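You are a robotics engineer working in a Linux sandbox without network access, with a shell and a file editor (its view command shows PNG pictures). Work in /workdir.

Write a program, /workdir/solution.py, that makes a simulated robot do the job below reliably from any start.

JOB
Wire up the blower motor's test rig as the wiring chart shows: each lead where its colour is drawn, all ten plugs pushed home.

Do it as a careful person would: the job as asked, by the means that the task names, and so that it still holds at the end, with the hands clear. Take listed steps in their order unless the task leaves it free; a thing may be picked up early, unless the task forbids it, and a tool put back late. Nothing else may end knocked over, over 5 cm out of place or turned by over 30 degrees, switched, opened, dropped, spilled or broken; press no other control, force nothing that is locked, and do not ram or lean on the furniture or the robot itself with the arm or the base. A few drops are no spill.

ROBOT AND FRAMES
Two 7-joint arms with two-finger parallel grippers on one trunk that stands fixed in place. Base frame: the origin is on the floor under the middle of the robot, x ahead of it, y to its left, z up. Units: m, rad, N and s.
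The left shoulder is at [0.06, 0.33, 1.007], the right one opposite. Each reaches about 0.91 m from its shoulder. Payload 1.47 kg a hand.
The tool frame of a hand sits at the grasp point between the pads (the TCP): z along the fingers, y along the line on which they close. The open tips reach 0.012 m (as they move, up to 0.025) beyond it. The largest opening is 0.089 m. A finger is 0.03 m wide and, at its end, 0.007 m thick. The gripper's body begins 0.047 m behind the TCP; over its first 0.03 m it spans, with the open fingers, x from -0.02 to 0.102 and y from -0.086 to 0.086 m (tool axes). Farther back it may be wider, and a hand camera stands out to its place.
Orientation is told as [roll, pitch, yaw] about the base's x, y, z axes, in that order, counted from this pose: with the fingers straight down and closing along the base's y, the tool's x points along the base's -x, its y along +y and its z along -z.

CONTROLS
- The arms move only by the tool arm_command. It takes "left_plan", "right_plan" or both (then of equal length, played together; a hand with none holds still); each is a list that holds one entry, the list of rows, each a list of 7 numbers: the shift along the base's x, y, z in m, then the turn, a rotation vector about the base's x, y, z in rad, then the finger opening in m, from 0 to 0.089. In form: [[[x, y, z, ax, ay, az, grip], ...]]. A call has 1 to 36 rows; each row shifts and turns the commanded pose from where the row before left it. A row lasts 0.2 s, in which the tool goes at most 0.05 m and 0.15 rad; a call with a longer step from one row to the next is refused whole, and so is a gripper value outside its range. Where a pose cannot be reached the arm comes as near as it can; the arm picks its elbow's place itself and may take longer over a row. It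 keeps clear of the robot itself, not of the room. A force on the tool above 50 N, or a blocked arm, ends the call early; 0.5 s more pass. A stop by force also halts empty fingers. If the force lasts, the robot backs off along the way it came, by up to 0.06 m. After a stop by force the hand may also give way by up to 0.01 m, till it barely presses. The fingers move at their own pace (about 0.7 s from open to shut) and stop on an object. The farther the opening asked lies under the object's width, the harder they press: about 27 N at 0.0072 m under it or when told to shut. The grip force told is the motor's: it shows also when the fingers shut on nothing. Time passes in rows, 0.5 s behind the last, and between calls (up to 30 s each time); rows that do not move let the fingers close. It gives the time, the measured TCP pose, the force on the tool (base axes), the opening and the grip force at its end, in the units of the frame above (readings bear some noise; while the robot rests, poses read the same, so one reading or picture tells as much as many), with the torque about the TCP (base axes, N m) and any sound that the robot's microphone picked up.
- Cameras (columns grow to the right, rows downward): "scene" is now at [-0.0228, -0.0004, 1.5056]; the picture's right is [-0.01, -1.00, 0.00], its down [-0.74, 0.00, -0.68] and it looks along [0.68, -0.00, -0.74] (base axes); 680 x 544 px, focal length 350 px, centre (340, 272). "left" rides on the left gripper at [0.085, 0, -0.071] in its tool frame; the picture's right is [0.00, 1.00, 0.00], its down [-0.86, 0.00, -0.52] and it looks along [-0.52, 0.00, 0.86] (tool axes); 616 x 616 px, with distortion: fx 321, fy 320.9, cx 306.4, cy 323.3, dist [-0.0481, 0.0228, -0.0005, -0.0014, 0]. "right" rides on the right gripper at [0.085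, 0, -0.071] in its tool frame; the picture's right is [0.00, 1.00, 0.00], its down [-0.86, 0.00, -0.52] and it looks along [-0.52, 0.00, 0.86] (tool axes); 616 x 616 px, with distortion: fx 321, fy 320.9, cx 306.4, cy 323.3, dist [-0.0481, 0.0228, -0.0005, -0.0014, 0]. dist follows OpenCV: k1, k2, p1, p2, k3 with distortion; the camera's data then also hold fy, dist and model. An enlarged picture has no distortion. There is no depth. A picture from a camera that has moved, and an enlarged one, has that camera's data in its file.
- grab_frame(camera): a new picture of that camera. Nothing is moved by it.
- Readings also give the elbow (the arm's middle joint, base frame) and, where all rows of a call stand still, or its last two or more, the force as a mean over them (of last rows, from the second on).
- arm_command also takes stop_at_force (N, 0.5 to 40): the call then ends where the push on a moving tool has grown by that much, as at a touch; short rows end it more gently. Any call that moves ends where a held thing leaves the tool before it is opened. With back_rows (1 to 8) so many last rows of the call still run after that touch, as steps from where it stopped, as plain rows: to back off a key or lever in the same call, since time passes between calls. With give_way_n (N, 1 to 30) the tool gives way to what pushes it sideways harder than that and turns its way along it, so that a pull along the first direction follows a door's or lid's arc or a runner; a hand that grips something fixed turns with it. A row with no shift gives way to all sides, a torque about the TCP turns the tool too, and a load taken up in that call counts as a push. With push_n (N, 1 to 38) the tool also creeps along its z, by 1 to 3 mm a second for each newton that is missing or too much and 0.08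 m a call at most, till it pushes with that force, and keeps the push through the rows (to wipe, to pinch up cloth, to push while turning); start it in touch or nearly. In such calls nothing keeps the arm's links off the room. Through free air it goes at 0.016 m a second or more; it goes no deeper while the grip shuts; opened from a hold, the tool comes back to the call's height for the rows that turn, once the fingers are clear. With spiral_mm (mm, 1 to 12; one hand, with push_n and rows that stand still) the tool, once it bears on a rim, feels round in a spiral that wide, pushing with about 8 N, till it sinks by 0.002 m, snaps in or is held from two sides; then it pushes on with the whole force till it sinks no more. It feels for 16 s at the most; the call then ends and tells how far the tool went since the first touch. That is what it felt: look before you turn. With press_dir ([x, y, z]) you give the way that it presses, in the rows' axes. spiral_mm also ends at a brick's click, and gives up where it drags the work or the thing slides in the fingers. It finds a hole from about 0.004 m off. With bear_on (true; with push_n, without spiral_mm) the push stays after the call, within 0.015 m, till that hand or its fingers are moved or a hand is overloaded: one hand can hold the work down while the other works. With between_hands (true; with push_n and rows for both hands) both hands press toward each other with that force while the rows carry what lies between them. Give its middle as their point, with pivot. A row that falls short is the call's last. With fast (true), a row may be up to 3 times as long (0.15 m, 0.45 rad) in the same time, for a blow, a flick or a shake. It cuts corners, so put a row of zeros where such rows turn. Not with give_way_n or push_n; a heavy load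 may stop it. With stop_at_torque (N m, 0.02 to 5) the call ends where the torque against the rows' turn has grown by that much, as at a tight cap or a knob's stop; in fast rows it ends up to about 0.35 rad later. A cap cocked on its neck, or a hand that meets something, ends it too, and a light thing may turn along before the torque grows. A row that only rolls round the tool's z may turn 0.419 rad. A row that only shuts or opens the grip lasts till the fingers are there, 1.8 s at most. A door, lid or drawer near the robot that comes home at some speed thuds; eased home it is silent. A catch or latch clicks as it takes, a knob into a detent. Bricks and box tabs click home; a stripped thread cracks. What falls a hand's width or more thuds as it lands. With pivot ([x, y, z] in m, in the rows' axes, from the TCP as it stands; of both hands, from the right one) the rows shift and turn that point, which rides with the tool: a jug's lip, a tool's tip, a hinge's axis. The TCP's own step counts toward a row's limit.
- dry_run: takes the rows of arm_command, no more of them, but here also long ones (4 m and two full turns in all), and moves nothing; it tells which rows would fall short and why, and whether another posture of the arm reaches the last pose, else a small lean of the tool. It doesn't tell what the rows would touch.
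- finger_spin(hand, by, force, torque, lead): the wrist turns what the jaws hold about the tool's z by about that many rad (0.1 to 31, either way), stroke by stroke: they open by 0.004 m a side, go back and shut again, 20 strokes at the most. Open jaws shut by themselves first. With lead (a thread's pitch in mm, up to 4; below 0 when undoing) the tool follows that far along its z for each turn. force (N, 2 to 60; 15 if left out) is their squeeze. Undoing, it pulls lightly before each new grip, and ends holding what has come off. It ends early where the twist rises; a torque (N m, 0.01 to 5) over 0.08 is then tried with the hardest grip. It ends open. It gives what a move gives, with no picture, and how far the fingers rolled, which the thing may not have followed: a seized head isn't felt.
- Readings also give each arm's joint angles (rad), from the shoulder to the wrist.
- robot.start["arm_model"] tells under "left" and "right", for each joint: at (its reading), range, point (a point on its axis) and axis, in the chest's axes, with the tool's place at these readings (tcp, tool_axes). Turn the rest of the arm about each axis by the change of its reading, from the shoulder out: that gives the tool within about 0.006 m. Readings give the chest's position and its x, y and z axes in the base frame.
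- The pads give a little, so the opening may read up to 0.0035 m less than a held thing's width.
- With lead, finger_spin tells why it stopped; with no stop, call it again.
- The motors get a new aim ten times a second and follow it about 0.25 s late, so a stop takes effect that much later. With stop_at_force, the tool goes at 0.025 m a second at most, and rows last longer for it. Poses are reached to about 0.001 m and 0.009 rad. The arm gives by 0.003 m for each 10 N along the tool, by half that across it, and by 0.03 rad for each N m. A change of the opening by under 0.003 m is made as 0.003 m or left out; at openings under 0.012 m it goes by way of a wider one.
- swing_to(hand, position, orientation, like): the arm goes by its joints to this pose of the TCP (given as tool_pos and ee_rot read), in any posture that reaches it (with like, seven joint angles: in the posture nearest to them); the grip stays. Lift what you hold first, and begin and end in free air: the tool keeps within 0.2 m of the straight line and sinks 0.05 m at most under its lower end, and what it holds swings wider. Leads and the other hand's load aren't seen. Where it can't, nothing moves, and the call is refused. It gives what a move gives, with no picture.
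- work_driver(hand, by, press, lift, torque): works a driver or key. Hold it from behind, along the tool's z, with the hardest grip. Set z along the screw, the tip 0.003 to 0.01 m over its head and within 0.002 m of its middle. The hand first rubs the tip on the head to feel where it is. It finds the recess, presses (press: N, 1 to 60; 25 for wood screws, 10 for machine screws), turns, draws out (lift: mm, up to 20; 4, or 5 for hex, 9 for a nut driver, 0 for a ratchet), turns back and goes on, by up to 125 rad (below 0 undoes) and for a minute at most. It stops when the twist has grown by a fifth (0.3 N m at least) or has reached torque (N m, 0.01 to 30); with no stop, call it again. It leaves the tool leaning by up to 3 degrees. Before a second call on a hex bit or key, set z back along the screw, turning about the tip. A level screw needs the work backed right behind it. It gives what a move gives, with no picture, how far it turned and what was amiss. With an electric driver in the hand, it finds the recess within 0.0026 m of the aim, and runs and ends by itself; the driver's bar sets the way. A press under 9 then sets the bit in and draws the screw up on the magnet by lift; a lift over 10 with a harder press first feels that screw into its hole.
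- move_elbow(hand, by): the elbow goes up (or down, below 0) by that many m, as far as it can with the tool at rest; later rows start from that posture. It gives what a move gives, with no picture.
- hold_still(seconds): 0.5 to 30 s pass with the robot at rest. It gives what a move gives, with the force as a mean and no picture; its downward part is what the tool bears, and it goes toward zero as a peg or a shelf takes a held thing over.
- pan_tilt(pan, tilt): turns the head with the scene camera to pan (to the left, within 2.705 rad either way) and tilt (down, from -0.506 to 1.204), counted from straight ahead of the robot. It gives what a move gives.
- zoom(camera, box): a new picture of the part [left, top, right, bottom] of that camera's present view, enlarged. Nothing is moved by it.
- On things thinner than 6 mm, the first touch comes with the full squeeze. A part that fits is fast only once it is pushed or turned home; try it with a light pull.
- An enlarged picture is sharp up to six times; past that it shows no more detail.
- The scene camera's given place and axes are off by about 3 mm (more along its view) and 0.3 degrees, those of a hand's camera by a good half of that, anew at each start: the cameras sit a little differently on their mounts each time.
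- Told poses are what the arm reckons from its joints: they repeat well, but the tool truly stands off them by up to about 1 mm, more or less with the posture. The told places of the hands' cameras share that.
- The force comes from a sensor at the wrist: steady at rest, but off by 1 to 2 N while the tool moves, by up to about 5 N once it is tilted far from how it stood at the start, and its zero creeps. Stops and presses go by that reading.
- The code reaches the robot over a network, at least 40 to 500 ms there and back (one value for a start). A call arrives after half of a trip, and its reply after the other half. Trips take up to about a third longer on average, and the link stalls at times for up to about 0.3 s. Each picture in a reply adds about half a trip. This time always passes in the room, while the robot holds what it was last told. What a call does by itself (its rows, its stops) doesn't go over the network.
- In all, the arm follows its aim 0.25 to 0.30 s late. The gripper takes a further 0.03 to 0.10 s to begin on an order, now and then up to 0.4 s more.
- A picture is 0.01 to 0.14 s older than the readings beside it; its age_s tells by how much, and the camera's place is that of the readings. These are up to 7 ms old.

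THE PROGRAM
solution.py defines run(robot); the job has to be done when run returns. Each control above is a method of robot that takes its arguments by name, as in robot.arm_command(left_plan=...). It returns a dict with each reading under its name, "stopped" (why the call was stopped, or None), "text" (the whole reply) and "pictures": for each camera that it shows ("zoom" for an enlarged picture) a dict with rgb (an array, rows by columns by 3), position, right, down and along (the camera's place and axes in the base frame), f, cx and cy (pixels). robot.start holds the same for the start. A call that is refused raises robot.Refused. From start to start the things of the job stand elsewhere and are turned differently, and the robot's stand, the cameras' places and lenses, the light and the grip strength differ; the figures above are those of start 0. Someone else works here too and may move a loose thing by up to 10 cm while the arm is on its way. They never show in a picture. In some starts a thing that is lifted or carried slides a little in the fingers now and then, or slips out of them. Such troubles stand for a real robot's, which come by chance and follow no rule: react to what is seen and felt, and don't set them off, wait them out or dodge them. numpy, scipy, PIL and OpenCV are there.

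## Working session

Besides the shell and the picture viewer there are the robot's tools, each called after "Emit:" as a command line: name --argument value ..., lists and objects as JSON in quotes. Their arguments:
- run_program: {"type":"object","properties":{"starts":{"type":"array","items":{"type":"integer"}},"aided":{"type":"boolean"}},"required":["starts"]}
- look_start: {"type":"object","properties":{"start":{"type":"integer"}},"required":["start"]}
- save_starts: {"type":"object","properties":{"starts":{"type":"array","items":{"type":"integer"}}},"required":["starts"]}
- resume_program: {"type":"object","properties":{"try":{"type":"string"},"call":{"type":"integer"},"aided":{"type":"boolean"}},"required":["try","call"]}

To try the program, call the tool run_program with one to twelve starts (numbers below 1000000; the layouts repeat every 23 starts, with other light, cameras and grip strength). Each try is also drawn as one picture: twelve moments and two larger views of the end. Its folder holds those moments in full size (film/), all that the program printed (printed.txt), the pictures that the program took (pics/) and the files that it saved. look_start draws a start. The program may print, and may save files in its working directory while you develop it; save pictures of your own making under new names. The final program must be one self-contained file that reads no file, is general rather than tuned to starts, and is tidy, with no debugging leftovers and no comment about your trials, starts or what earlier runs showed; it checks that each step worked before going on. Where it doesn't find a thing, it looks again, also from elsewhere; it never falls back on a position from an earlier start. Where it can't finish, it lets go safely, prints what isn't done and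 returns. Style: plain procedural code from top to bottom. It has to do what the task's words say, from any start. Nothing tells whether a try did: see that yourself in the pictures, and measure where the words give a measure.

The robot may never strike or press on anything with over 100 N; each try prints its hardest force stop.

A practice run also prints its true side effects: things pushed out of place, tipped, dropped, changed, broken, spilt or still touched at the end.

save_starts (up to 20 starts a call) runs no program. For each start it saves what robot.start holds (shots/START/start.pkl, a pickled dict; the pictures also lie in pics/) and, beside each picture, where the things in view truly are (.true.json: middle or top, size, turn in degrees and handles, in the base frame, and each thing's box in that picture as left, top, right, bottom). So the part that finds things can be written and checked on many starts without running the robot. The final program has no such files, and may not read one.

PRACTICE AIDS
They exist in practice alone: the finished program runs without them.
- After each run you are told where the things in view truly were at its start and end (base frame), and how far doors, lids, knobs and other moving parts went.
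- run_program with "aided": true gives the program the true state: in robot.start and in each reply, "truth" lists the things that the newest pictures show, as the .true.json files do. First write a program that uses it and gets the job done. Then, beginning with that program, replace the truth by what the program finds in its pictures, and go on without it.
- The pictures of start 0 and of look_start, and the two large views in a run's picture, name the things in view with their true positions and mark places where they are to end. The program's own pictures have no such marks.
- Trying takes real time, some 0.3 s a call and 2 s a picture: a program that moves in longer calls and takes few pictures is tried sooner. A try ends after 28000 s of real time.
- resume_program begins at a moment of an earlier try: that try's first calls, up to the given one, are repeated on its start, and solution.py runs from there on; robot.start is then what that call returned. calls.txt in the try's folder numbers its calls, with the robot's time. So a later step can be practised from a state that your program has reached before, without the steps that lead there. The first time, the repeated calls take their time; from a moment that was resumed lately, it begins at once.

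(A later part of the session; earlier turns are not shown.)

```bash
cd /workdir; ls; cat base.py; cat geo.py; cat kin.py; cat solution.py | tail -80; ls runs/009_start1 runs/009_start1/pics
```

```text
base.py
geo.py
kin.py
mont.py
pics
runs
shots
solution.py
start0
v
import numpy as np, cv2, pickle, time
from scipy.spatial.transform import Rotation as Rot
R0=np.diag([-1.,1.,-1.])
S={}
def upd(r):
    for k,v in r.items():
        if k!='pictures': S[k]=v
    return r
def pose(h):
    return np.array(S[h+'_tool_pos']), Rot.from_euler('xyz',S[h+'_ee_rot']).as_matrix()@R0
def ori(yaw=0,pitch=0,roll=0):
    return Rot.from_euler('xyz',[roll,pitch,yaw]).as_matrix()@R0
def rows_to(p0,Ra,p1,Rb,g,step=0.04,turn=0.13,n=None):
    rv=Rot.from_matrix(Rb@Ra.T).as_rotvec(); d=np.array(p1)-p0
    if n is None: n=max(1,int(np.ceil(max(np.linalg.norm(d)/step,np.linalg.norm(rv)/turn))))
    return [[*map(float,d/n),*map(float,rv/n),g] for _ in range(n)]
def move(robot,h,p,R,g,step=0.04,**kw):
    p0,Ra=pose(h)
    rows=rows_to(p0,Ra,p,R,g,step)
    for i in range(0,len(rows),36):
        r=upd(robot.arm_command(**{h+'_plan':[rows[i:i+36]]},**kw))
    return r
def keep(name,pic):
    pickle.dump(pic,open(name+'.pkl','wb')); cv2.imwrite(name+'.png',pic['rgb'][...,::-1])
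def show(tag,h,r=None):
    print(tag,S['clock'],S[h+'_tool_pos'],S[h+'_ee_rot'],'F',S[h+'_contact_force'],'T',S[h+'_ft_torque'],'g',S[h+'_finger_gap'],S[h+'_finger_force'],'q',S[h+'_joint angles'],S['stopped'],
      {k:v for k,v in (r or {}).items() if not any(k.endswith(e) for e in ('pos','rot','force','torque','gap','angles','elbow','text','truth','clock','pictures','stopped','axes','position','tilt','z of'))})
def eul(R): return [float(v) for v in Rot.from_matrix(R@R0.T).as_euler('xyz')]
def tplug(col,near):
    L=[t for t in S['truth'] if t['name']==col+' plug']
    return min(L,key=lambda t:np.linalg.norm(np.array(t['centre'])-near))
def tp(col,h):
    p,R=pose(h); t=tplug(col,p)
    return f"c={t['centre']} yaw={t['yaw']} tilt={t['tilt']} intool={np.round(R.T@(np.array(t['centre'])-p),4)}"
def proj(pic,P):
    d=np.asarray(P,float)-pic['position']; z=d@pic['along']
    return np.stack([pic['cx']+pic['f']*(d@pic['right'])/z,pic['cy']+pic['f']*(d@pic['down'])/z],-1)
def zbox(pic,P):
    uv=proj(pic,P); H,W=pic['rgb'].shape[:2]
    lo=np.clip(uv.min(0),0,[W,H]); hi=np.clip(uv.max(0),0,[W,H])
    return [float(lo[0]),float(lo[1]),float(hi[0]),float(hi[1])]
def keept(name,pic):
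    pic=dict(pic); pic['truth']=S.get('truth'); pic['state']={k:v for k,v in S.items() if k.endswith(('pos','rot','gap'))}
    pickle.dump(pic,open(name+'.pkl','wb'))
import numpy as np,cv2,pickle
def ray(p,u,v):
    K=np.array([[p['f'],0,p['cx']],[0,p.get('fy',p['f']),p['cy']],[0,0,1]])
    n=cv2.undistortPoints(np.array([[[u,v]]],float),K,np.array(p.get('dist',[0]*5),float))[0,0]
    d=n[0]*np.array(p['right'])+n[1]*np.array(p['down'])+np.array(p['along'])
    return np.array(p['position']),d/np.linalg.norm(d)
def hit(p,u,v,ax,val):
    o,d=ray(p,u,v); return o+d*(val-o[ax])/d[ax]
def tri(L):
    A=np.zeros((3,3));b=np.zeros(3)
    for p,u,v in L:
        o,d=ray(p,u,v);M=np.eye(3)-np.outer(d,d);A+=M;b+=M@o
    return np.linalg.solve(A,b)
import numpy as np,pickle
from scipy.spatial.transform import Rotation as Rot
from scipy.optimize import least_squares
R0=np.diag([-1.,1.,-1.])
def ori(yaw=0,pitch=0,roll=0):
    return Rot.from_euler('xyz',[roll,pitch,yaw]).as_matrix()@R0
st=pickle.load(open('/workdir/shots/0/start.pkl','rb'))
AM=st['arm_model']; CH=np.array(st['chest position'])
def rot(a,t):
    K=np.array([[0,-a[2],a[1]],[a[2],0,-a[0]],[-a[1],a[0],0]]); return np.eye(3)+np.sin(t)*K+(1-np.cos(t))*K@K
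def fk(h,q):
    m=AM[h]; R=np.eye(3); t=np.zeros(3); pts=[]; axs=[]
    for i in range(7):
        a=np.array(m['axis'][i]); a=a/np.linalg.norm(a); p=np.array(m['point'][i])
        pts.append(R@p+t+CH); axs.append(R@a)
        Q=rot(a,q[i]-m['at'][i]); t=t+R@(p-Q@p); R=R@Q
    return R@np.array(m['tcp'])+t+CH, R@np.array(m['tool_axes']).T, np.array(pts), np.array(axs)
def ik(h,p,R,q0,margin=0.05,it=60):
    rg=np.array(AM[h]['range']); lo=rg[:,0]+margin; hi=rg[:,1]-margin
    q=np.clip(np.array(q0,float),lo,hi)
    for _ in range(it):
        pp,RR,pts,axs=fk(h,q)
        e=np.r_[p-pp,0.3*Rot.from_matrix(R@RR.T).as_rotvec()]
        if np.linalg.norm(e)<2e-4: break
        J=np.vstack([np.cross(axs,pp-pts).T,0.3*axs.T]); free=np.ones(7,bool)
        for k in range(3):
            Jf=J*free; dq=Jf.T@np.linalg.solve(Jf@Jf.T+2e-4*np.eye(6),e)
            bad=((q<=lo)&(dq<0))|((q>=hi)&(dq>0))
            if not bad.any(): break
            free&=~bad
        dq*=min(1,0.3/max(1e-9,abs(dq).max())); q=np.clip(q+dq,lo,hi)
    return q,np.linalg.norm(e)
if __name__=='__main__':
    np.set_printoptions(precision=2,suppress=True,linewidth=200)
    print(fk('left',[2.676,-0.578,-2.199,1.963,-1.049,0.672,-2.03])[:2])
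    for th in (0,10,20):
      for roll in (0,-15):
        print('tilt',th,'roll',roll)
        for y in np.arange(-0.2,0.46,0.08):
            out=[]
            for x in (0.66,0.70):
                q,e=ik('left',np.array([x,y,0.785]),ori(0,-np.radians(th),np.radians(roll)),[1.5,-0.5,-1.5,2,-0.6,1,-2.5])
                out.append(f'{e*1000:5.1f} {q}')
            print(f'{y:.2f}',*out)
import numpy as np, cv2, pickle, time
from scipy.spatial.transform import Rotation as Rot
R0=np.diag([-1.,1.,-1.])
S={}
def upd(r):
    for k,v in r.items():
        if k!='pictures': S[k]=v
    return r
def pose(h):
    return np.array(S[h+'_tool_pos']), Rot.from_euler('xyz',S[h+'_ee_rot']).as_matrix()@R0
def ori(yaw=0,pitch=0,roll=0):
    return Rot.from_euler('xyz',[roll,pitch,yaw]).as_matrix()@R0
def rows_to(p0,Ra,p1,Rb,g,step=0.04,turn=0.13,n=None):
    rv=Rot.from_matrix(Rb@Ra.T).as_rotvec(); d=np.array(p1)-p0
    if n is None: n=max(1,int(np.ceil(max(np.linalg.norm(d)/step,np.linalg.norm(rv)/turn))))
    return [[*map(float,d/n),*map(float,rv/n),g] for _ in range(n)]
def move(robot,h,p,R,g,step=0.04,**kw):
    p0,Ra=pose(h)
    rows=rows_to(p0,Ra,p,R,g,step)
    for i in range(0,len(rows),36):
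        r=upd(robot.arm_command(**{h+'_plan':[rows[i:i+36]]},**kw))
    return r
def keep(name,pic):
    pickle.dump(pic,open(name+'.pkl','wb')); cv2.imwrite(name+'.png',pic['rgb'][...,::-1])
def show(tag,h,r=None):
    print(tag,S['clock'],S[h+'_tool_pos'],S[h+'_ee_rot'],'F',S[h+'_contact_force'],'T',S[h+'_ft_torque'],'g',S[h+'_finger_gap'],S[h+'_finger_force'],'q',S[h+'_joint angles'],S['stopped'],
      {k:v for k,v in (r or {}).items() if not any(k.endswith(e) for e in ('pos','rot','force','torque','gap','angles','elbow','text','truth','clock','pictures','stopped','axes','position','tilt','z of'))})
def eul(R): return [float(v) for v in Rot.from_matrix(R@R0.T).as_euler('xyz')]
def tplug(col,near):
    L=[t for t in S['truth'] if t['name']==col+' plug']
    return min(L,key=lambda t:np.linalg.norm(np.array(t['centre'])-near))
def tp(col,h):
    p,R=pose(h); t=tplug(col,p)
    return f"c={t['centre']} yaw={t['yaw']} tilt={t['tilt']} intool={np.round(R.T@(np.array(t['centre'])-p),4)}"
def proj(pic,P):
    d=np.asarray(P,float)-pic['position']; z=d@pic['along']
    return np.stack([pic['cx']+pic['f']*(d@pic['right'])/z,pic['cy']+pic['f']*(d@pic['down'])/z],-1)
def zbox(pic,P):
    uv=proj(pic,P); H,W=pic['rgb'].shape[:2]
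    lo=np.clip(uv.min(0),0,[W,H]); hi=np.clip(uv.max(0),0,[W,H])
    return [float(lo[0]),float(lo[1]),float(hi[0]),float(hi[1])]
def keept(name,pic):
    pic=dict(pic); pic['truth']=S.get('truth'); pic['state']={k:v for k,v in S.items() if k.endswith(('pos','rot','gap'))}
    pickle.dump(pic,open(name+'.pkl','wb'))
def run(robot):
    upd(robot.start)
    for h,s in (('left',1),('right',-1)):
        r=upd(robot.swing_to(hand=h,position=[0.38,s*0.55,0.98],orientation=[0,0,s*0.6],like=[-1.6,0.6,1.6,2.2,-0.6,1.3,-2.3])); show('swing',h,r)
    upd(robot.pan_tilt(pan=0,tilt=0.76))
    sc=upd(robot.grab_frame(camera='scene'))['pictures']['scene']; keept('scene',sc)
    keept('chart',upd(robot.zoom(camera='scene',box=zbox(sc,[[0.9,0.4,1.2],[0.9,-0.4,1.2],[0.9,0,0.8]])))['pictures']['zoom'])
    keept('rig',upd(robot.zoom(camera='scene',box=zbox(sc,[[0.66,0.45,0.72],[0.66,-0.45,0.72],[0.8,0,0.82]])))['pictures']['zoom'])
    for i,(a,b) in enumerate([(-0.68,0.03),(-0.03,0.72)]):
        keept(f'tile{i}',upd(robot.zoom(camera='scene',box=zbox(sc,[[0.47,a,0.72],[0.47,b,0.72],[0.75,a,0.72],[0.75,b,0.72]])))['pictures']['zoom'])
    truth=S['truth']
    for h,s in (('left',1),('right',-1)):
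        for i,(y,z) in enumerate([(0.24,0.84),(0.06,0.84)]):
            r=move(robot,h,[0.58,s*y,z],ori(0,-0.21),0.089,step=0.049); show('look',h,r)
            keept(f'sock_{h}{i}',upd(robot.grab_frame(camera=h))['pictures'][h])
        upd(robot.hold_still(seconds=0.5))
        col='black' if s<0 else ['yellow','green','blue'][int(time.time())%3]
        t=tplug(col,np.array([0.6,s*0.7,0.72]))
        th=np.radians(12); yaw=np.radians(90+t['yaw']); yaw=(yaw+np.pi)%(2*np.pi)-np.pi; a=np.array([np.cos(yaw),np.sin(yaw),0])
        c=np.array(t['centre']); front=c+a*0.0065
        R=ori(yaw,-th)
        tip=front-a*(0.005+0.015*np.cos(th)); tip[2]=0.721+0.015*np.sin(th)
        p=tip-0.025*R[:,2]
        r=move(robot,h,p+[0,0,0.11]+a*0.07,ori(yaw,0),0.05,step=0.049); keept(f'top_{h}',upd(robot.grab_frame(camera=h))['pictures'][h])
        r=move(robot,h,p+[0,0,0.04],R,0.026); keept(f'hover_{h}',upd(robot.grab_frame(camera=h))['pictures'][h])
        r=move(robot,h,p,R,0.026,step=0.01); show('at',h,r)
        r=move(robot,h,p,R,0.0); print('shut',S[h+'_finger_gap'],S[h+'_finger_force'],tp(col,h))
        r=move(robot,h,p+[0,0,0.04],R,0.0); print('lift',tp(col,h))
        keept(f'hand_{h}0',upd(robot.zoom(camera=h,box=[240,325,372,457]))['pictures']['zoom'])
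        r=move(robot,h,[0.58,s*0.3,0.79],ori(0,-th),0.0); print('carry',tp(col,h))
        keept(f'hand_{h}1',upd(robot.zoom(camera=h,box=[240,325,372,457]))['pictures']['zoom'])
        r=move(robot,h,p+[0,0,0.04],R,0.0); print('back',tp(col,h))
        r=move(robot,h,p+[0,0,0.003],R,0.0); print('down',tp(col,h))
        r=move(robot,h,p+[0,0,0.003],R,0.026)
        r=move(robot,h,[0.45,s*0.5,0.95],R,0.026,step=0.049)
runs/009_start1:
calls.txt
chart.pkl
film
film.png
hand_left0.pkl
hand_left1.pkl
hand_right0.pkl
hand_right1.pkl
hover_left.pkl
hover_right.pkl
pics
printed.txt
rig.pkl
scene.pkl
sock_left0.pkl
sock_left1.pkl
sock_right0.pkl
sock_right1.pkl
solution.py
tile0.pkl
tile1.pkl
top_left.pkl
top_right.pkl

runs/009_start1/pics:
000_left.json
000_left.png
000_right.json
000_right.png
000_scene.json
000_scene.png
005_scene.json
005_scene.png
006_zoom.json
006_zoom.png
007_zoom.json
007_zoom.png
008_zoom.json
008_zoom.png
009_zoom.json
009_zoom.png
011_left.json
011_left.png
014_left.json
014_left.png
017_left.json
017_left.png
020_left.json
020_left.png
024_zoom.json
024_zoom.png
027_zoom.json
027_zoom.png
034_right.json
034_right.png
037_right.json
037_right.png
040_right.json
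040_right.png
043_right.json
043_right.png
047_zoom.json
047_zoom.png
050_zoom.json
050_zoom.png
```

View /workdir/start0/pics/000_scene.png

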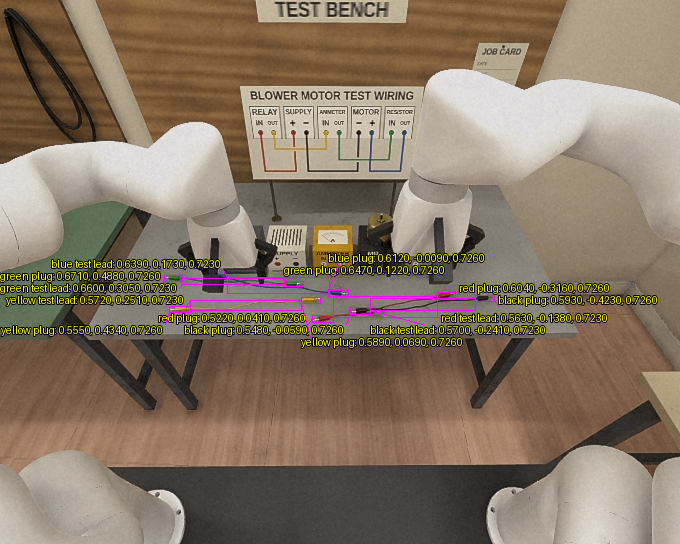

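```bash
cd /workdir; cat > mk.py <<'E'
import pickle,sys,cv2,numpy as np
out=sys.argv[1]; cols=int(sys.argv[2]); H=int(sys.argv[3]); ims=[]
for f in sys.argv[4:]:
    im=pickle.load(open(f,'rb'))['rgb'][...,::-1] if f.endswith('pkl') else cv2.imread(f)
    im=cv2.resize(im,(int(im.shape[1]*H/im.shape[0]),H),interpolation=cv2.INTER_AREA if H<im.shape[0] else cv2.INTER_CUBIC); ims.append(im)
W=max(i.shape[1] for i in ims); rows=(len(ims)+cols-1)//cols
M=np.zeros((rows*H,cols*W,3),np.uint8)
for k,im in enumerate(ims): M[k//cols*H:(k//cols+1)*H,k%cols*W:k%cols*W+im.shape[1]]=im
cv2.imwrite(out,M)
E
python3 mk.py v/a.png 3 544 runs/009_start{1,4}/{tile1,tile0,chart}.pkl 2>&1 | tail -1; python3 mk.py v/a.png 3 500 runs/009_start1/{tile1,tile0,chart}.pkl runs/009_start4/{tile1,tile0,chart}.pkl runs/009_start5/{tile1,tile0,rig}.pkl
```

```text
(no output)
```

View /workdir/v/a.png

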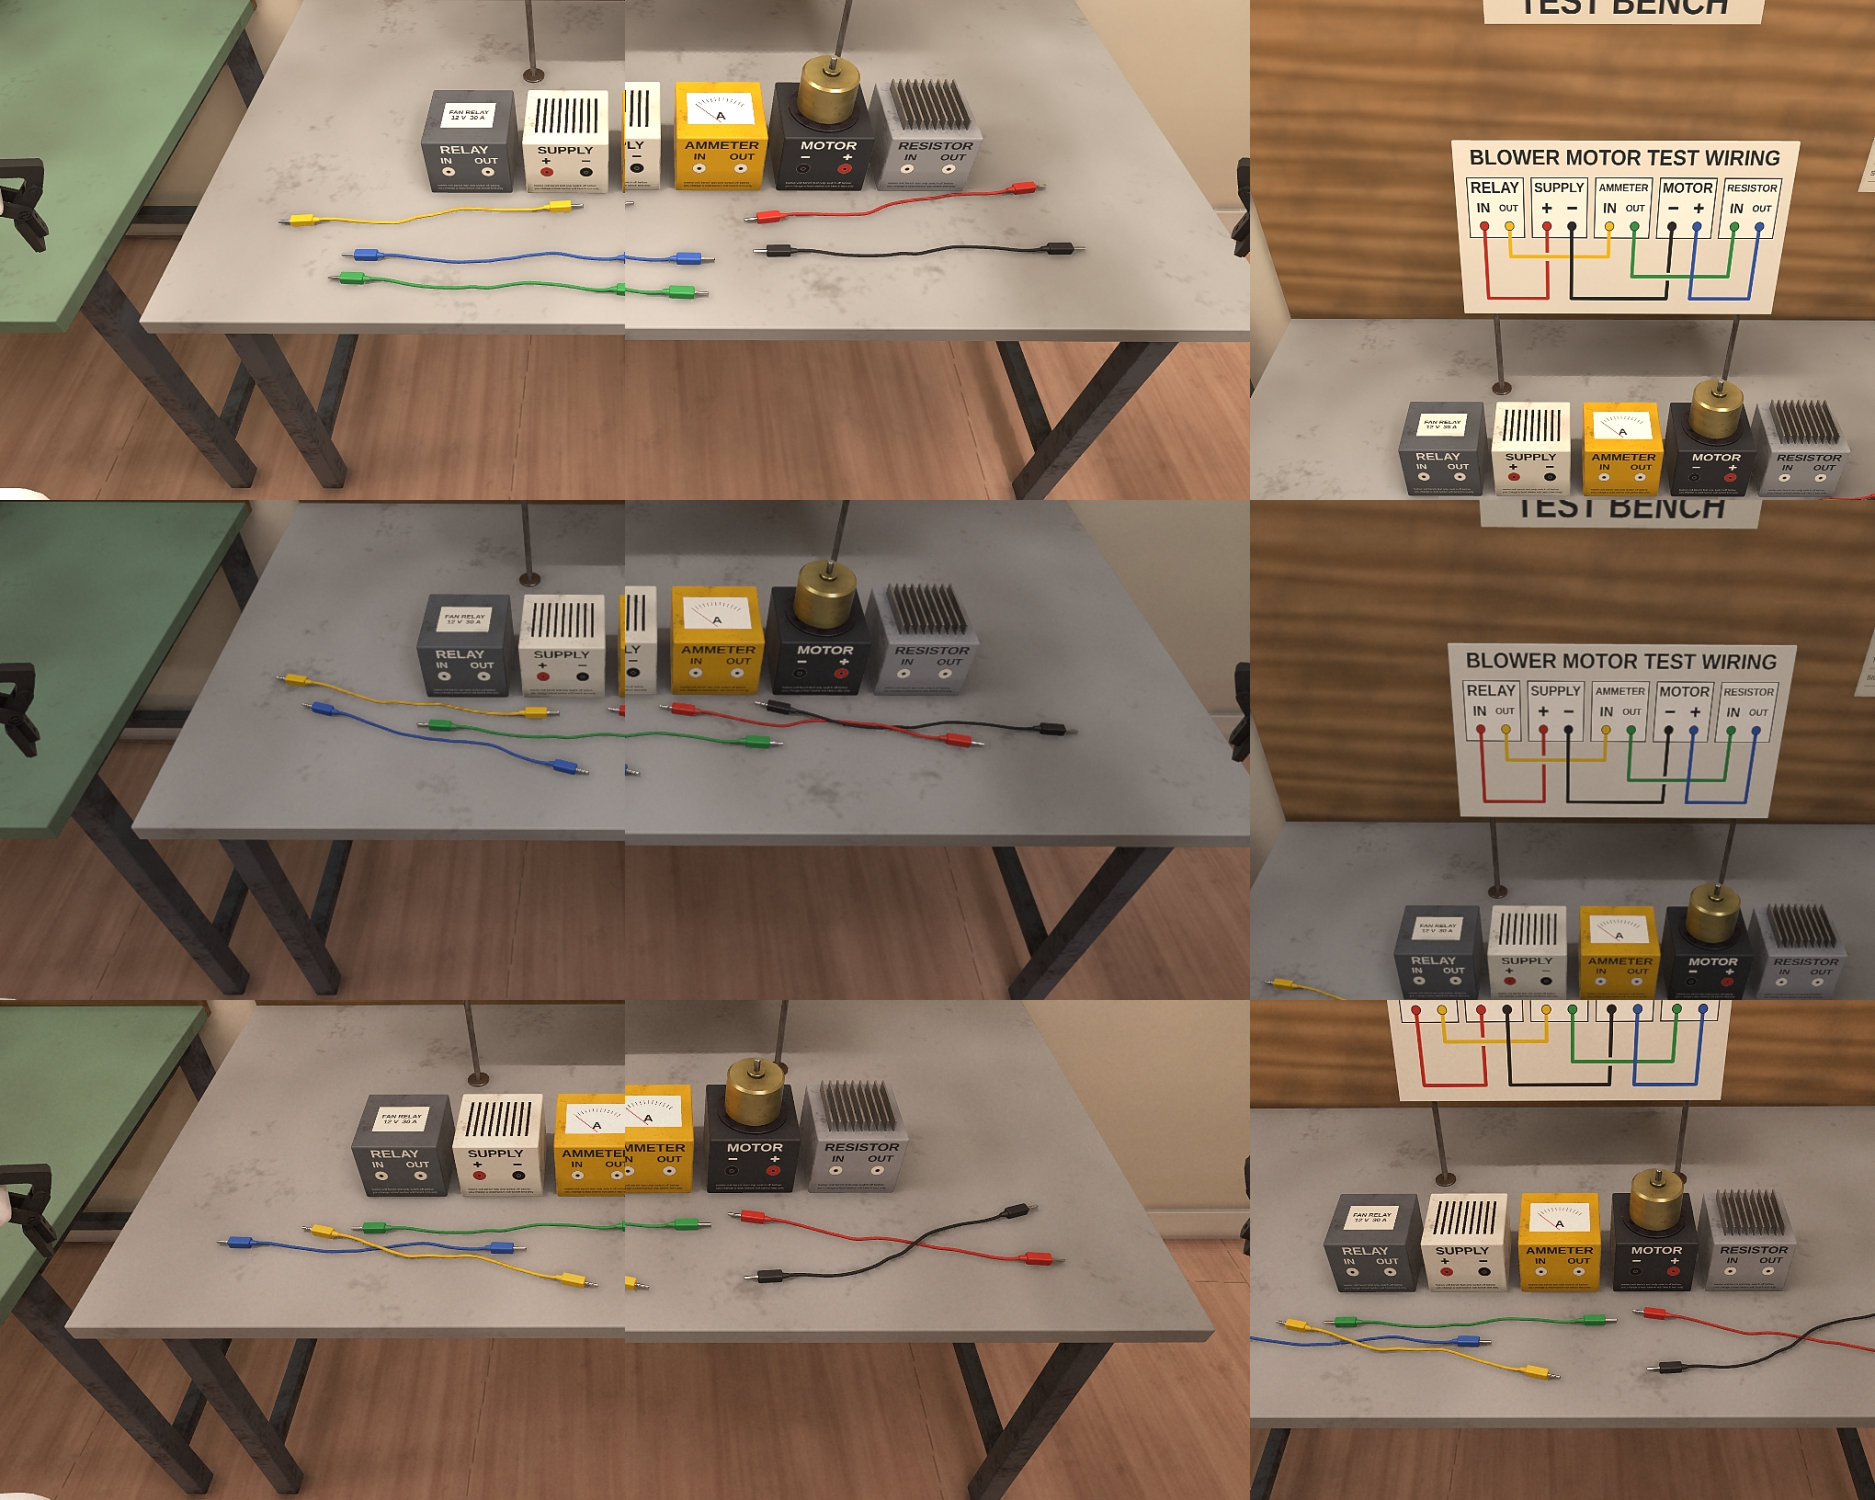

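```bash
cd /workdir; python3 mk.py v/a.png 4 480 runs/009_start1/{sock_left0,sock_right1,top_left,hover_left}.pkl runs/009_start4/{sock_left1,sock_right0,top_right,hover_right}.pkl runs/009_start15/{hand_left0,hand_left1,hand_right0,hand_right1}.pkl
```

```text
(no output)
```

View /workdir/v/a.png

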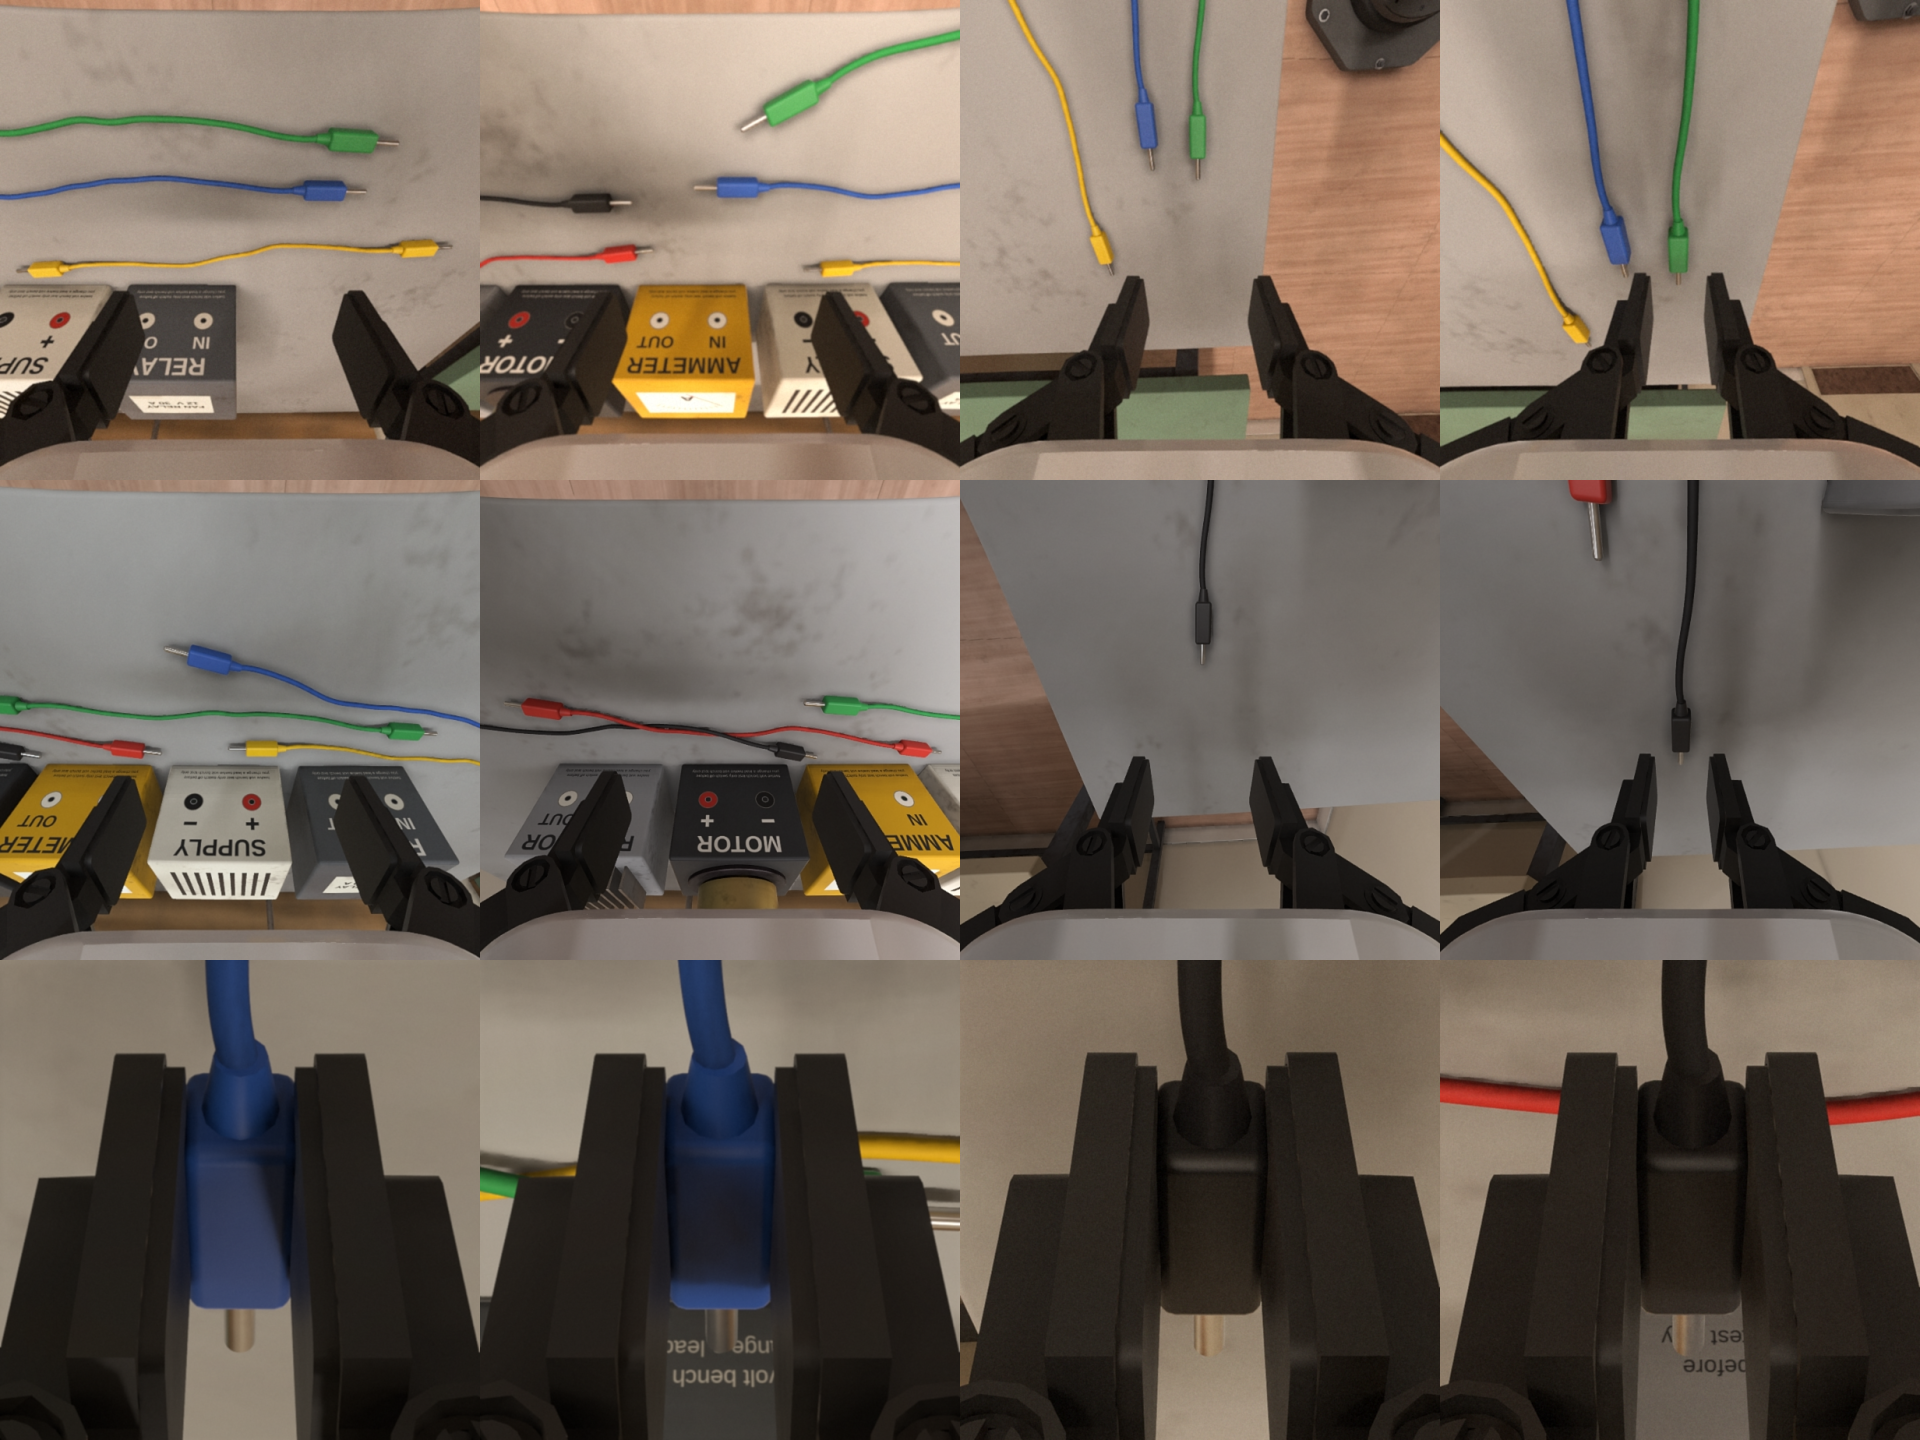

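```bash
cd /workdir; cat > t1.py <<'E'
import pickle,json,numpy as np,glob
np.set_printoptions(precision=3,suppress=True,linewidth=200)
st=pickle.load(open('shots/0/start.pkl','rb'))
for h in ('left','right'):
    m=st['arm_model'][h]
    print(h,np.array(m['range']).tolist())
for k in range(23):
    st=pickle.load(open(f'shots/{k}/start.pkl','rb'))
    f=glob.glob(f'shots/{k}/**/*scene*.true.json',recursive=True)[0]
    T=json.load(open(f)); T=T if isinstance(T,list) else T.get('things',T)
    s=f"{k:2d} "
    for c in ('red','black','yellow','green','blue'):
        L=sorted([t for t in T if t['name']==c+' plug'],key=lambda t:-t['centre'][1])
        s+=c[:3]+' '+' '.join(f"({t['centre'][0]:.2f},{t['centre'][1]:+.2f},{(t['centre'][2]-.726)*1000:.0f})" for t in L)+' '
    print(s)
print(st['chest position'],st['chest axes'])
E
python3 t1.py
```

```text
left [[-3.05433, 3.05433], [-2.02458, 2.05949], [-3.05433, 3.05433], [-0.05236, 3.15905], [-3.05433, 3.05433], [-1.65806, 3.10669], [-3.05433, 3.05433]]
right [[-3.05433, 3.05433], [-2.02458, 2.05949], [-3.05433, 3.05433], [-0.05236, 3.15905], [-3.05433, 3.05433], [-1.65806, 3.10669], [-3.05433, 3.05433]]
 0 red (0.52,+0.04,0) (0.60,-0.32,0) bla (0.55,-0.06,0) (0.59,-0.42,0) yel (0.56,+0.43,0) (0.59,+0.07,0) gre (0.67,+0.49,0) (0.65,+0.12,0) blu (0.68,+0.35,0) (0.61,-0.01,0) 
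 1 red (0.64,-0.14,0) (0.69,-0.51,0) bla (0.59,-0.15,0) (0.59,-0.52,0) yel (0.63,+0.41,0) (0.66,+0.04,0) gre (0.54,+0.32,0) (0.52,-0.05,0) blu (0.58,+0.31,0) (0.57,-0.06,0) 
 2 red (0.66,+0.07,0) (0.55,-0.28,0) bla (0.65,-0.08,0) (0.57,-0.43,0) yel (0.65,+0.38,0) (0.55,+0.03,0) gre (0.56,+0.48,0) (0.52,+0.12,0) blu (0.72,+0.50,0) (0.65,+0.14,0) 
 3 red (0.65,-0.11,0) (0.58,-0.47,0) bla (0.59,-0.12,0) (0.70,-0.46,0) yel (0.64,+0.44,0) (0.55,+0.09,0) gre (0.54,+0.31,0) (0.64,-0.04,0) blu (0.57,+0.41,0) (0.66,+0.06,0) 
 4 red (0.66,-0.04,0) (0.61,-0.40,0) bla (0.67,-0.16,0) (0.63,-0.53,0) yel (0.72,+0.43,0) (0.66,+0.07,0) gre (0.64,+0.22,0) (0.61,-0.15,0) blu (0.67,+0.38,0) (0.56,+0.03,0) 
 5 red (0.65,-0.12,0) (0.58,-0.48,0) bla (0.55,-0.13,0) (0.66,-0.47,0) yel (0.62,+0.39,0) (0.54,+0.03,0) gre (0.63,+0.32,0) (0.63,-0.05,0) blu (0.61,+0.49,0) (0.59,+0.13,0) 
 6 red (0.53,-0.04,0) (0.61,-0.40,0) bla (0.64,+0.00,0) (0.69,-0.36,0) yel (0.70,+0.46,0) (0.63,+0.10,0) gre (0.55,+0.54,0) (0.51,+0.18,0) blu (0.57,+0.46,0) (0.52,+0.13,0) 
 7 red (0.64,+0.02,0) (0.60,-0.35,0) bla (0.65,+0.13,0) (0.56,-0.23,0) yel (0.59,+0.50,0) (0.56,+0.14,0) gre (0.53,+0.52,0) (0.52,+0.15,0) blu (0.63,+0.62,0) (0.66,+0.25,0) 
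 8 red (0.60,-0.01,0) (0.57,-0.37,0) bla (0.64,+0.04,0) (0.53,-0.31,0) yel (0.69,+0.61,0) (0.63,+0.25,0) gre (0.55,+0.60,0) (0.51,+0.23,0) blu (0.54,+0.49,0) (0.56,+0.12,0) 
 9 red (0.66,-0.02,0) (0.61,-0.38,0) bla (0.57,-0.01,0) (0.67,-0.36,0) yel (0.61,+0.41,0) (0.61,+0.04,0) gre (0.52,+0.48,0) (0.52,+0.11,0) blu (0.58,+0.52,0) (0.56,+0.15,0) 
10 red (0.61,-0.01,0) (0.63,-0.38,0) bla (0.64,-0.11,0) (0.63,-0.48,0) yel (0.69,+0.43,0) (0.61,+0.07,0) gre (0.64,+0.51,0) (0.55,+0.15,0) blu (0.55,+0.43,0) (0.57,+0.07,0) 
11 red (0.66,+0.09,0) (0.60,-0.27,0) bla (0.58,-0.03,0) (0.52,-0.40,0) yel (0.60,+0.39,0) (0.53,+0.03,0) gre (0.66,+0.40,0) (0.62,+0.04,0) blu (0.57,+0.46,0) (0.57,+0.09,0) 
12 red (0.51,-0.11,0) (0.54,-0.47,0) bla (0.58,-0.15,0) (0.58,-0.52,0) yel (0.62,+0.30,0) (0.62,-0.06,0) gre (0.64,+0.21,0) (0.63,-0.15,0) blu (0.57,+0.32,0) (0.56,-0.05,0) 
13 red (0.52,+0.04,0) (0.61,-0.32,0) bla (0.65,-0.11,0) (0.56,-0.47,0) yel (0.69,+0.43,0) (0.65,+0.07,0) gre (0.65,+0.34,0) (0.61,-0.03,0) blu (0.58,+0.40,0) (0.57,+0.03,0) 
14 red (0.61,-0.10,0) (0.61,-0.46,0) bla (0.53,+0.02,0) (0.54,-0.35,0) yel (0.63,+0.49,0) (0.63,+0.12,0) gre (0.52,+0.33,0) (0.62,-0.03,0) blu (0.66,+0.44,0) (0.66,+0.07,0) 
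15 red (0.66,-0.11,0) (0.60,-0.47,0) bla (0.58,-0.09,0) (0.54,-0.45,0) yel (0.64,+0.44,0) (0.67,+0.07,0) gre (0.65,+0.32,0) (0.61,-0.04,0) blu (0.56,+0.40,0) (0.52,+0.04,0) 
16 red (0.66,-0.04,0) (0.54,-0.38,0) bla (0.60,-0.06,0) (0.68,-0.41,0) yel (0.71,+0.47,0) (0.61,+0.12,0) gre (0.53,+0.40,0) (0.54,+0.03,0) blu (0.58,+0.40,0) (0.57,+0.04,0) 
17 red (0.64,-0.11,0) (0.65,-0.48,0) bla (0.58,-0.09,0) (0.56,-0.46,0) yel (0.64,+0.47,0) (0.60,+0.10,0) gre (0.57,+0.49,0) (0.53,+0.13,0) blu (0.68,+0.51,0) (0.65,+0.14,0) 
18 red (0.61,-0.12,0) (0.62,-0.47,0) bla (0.63,-0.04,0) (0.60,-0.40,0) yel (0.61,+0.42,0) (0.59,+0.06,0) gre (0.52,+0.42,0) (0.52,+0.06,0) blu (0.70,+0.47,0) (0.65,+0.11,0) 
19 red (0.64,+0.01,0) (0.69,-0.36,0) bla (0.51,+0.08,0) (0.59,-0.28,0) yel (0.58,+0.51,0) (0.62,+0.15,0) gre (0.51,+0.56,0) (0.66,+0.23,0) blu (0.68,+0.46,0) (0.66,+0.09,0) 
20 red (0.62,-0.04,0) (0.70,-0.40,0) bla (0.60,-0.11,0) (0.66,-0.47,0) yel (0.70,+0.44,0) (0.63,+0.08,0) gre (0.53,+0.41,0) (0.53,+0.05,0) blu (0.58,+0.43,0) (0.58,+0.06,0) 
21 red (0.66,-0.01,0) (0.61,-0.38,0) bla (0.56,-0.13,0) (0.56,-0.50,0) yel (0.55,+0.28,0) (0.59,-0.08,0) gre (0.64,+0.22,0) (0.62,-0.15,0) blu (0.56,+0.38,0) (0.57,+0.02,0) 
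22 red (0.65,+0.01,0) (0.62,-0.35,0) bla (0.55,+0.08,0) (0.65,-0.28,0) yel (0.60,+0.56,0) (0.66,+0.20,0) gre (0.53,+0.64,0) (0.68,+0.30,0) blu (0.54,+0.53,0) (0.58,+0.17,0) 
[-0.0001, 0.0001, 1.0069] [[1.0, 0.0, 0.0], [0.0, 1.0, 0.0], [0.0, 0.0, 1.0]]
```

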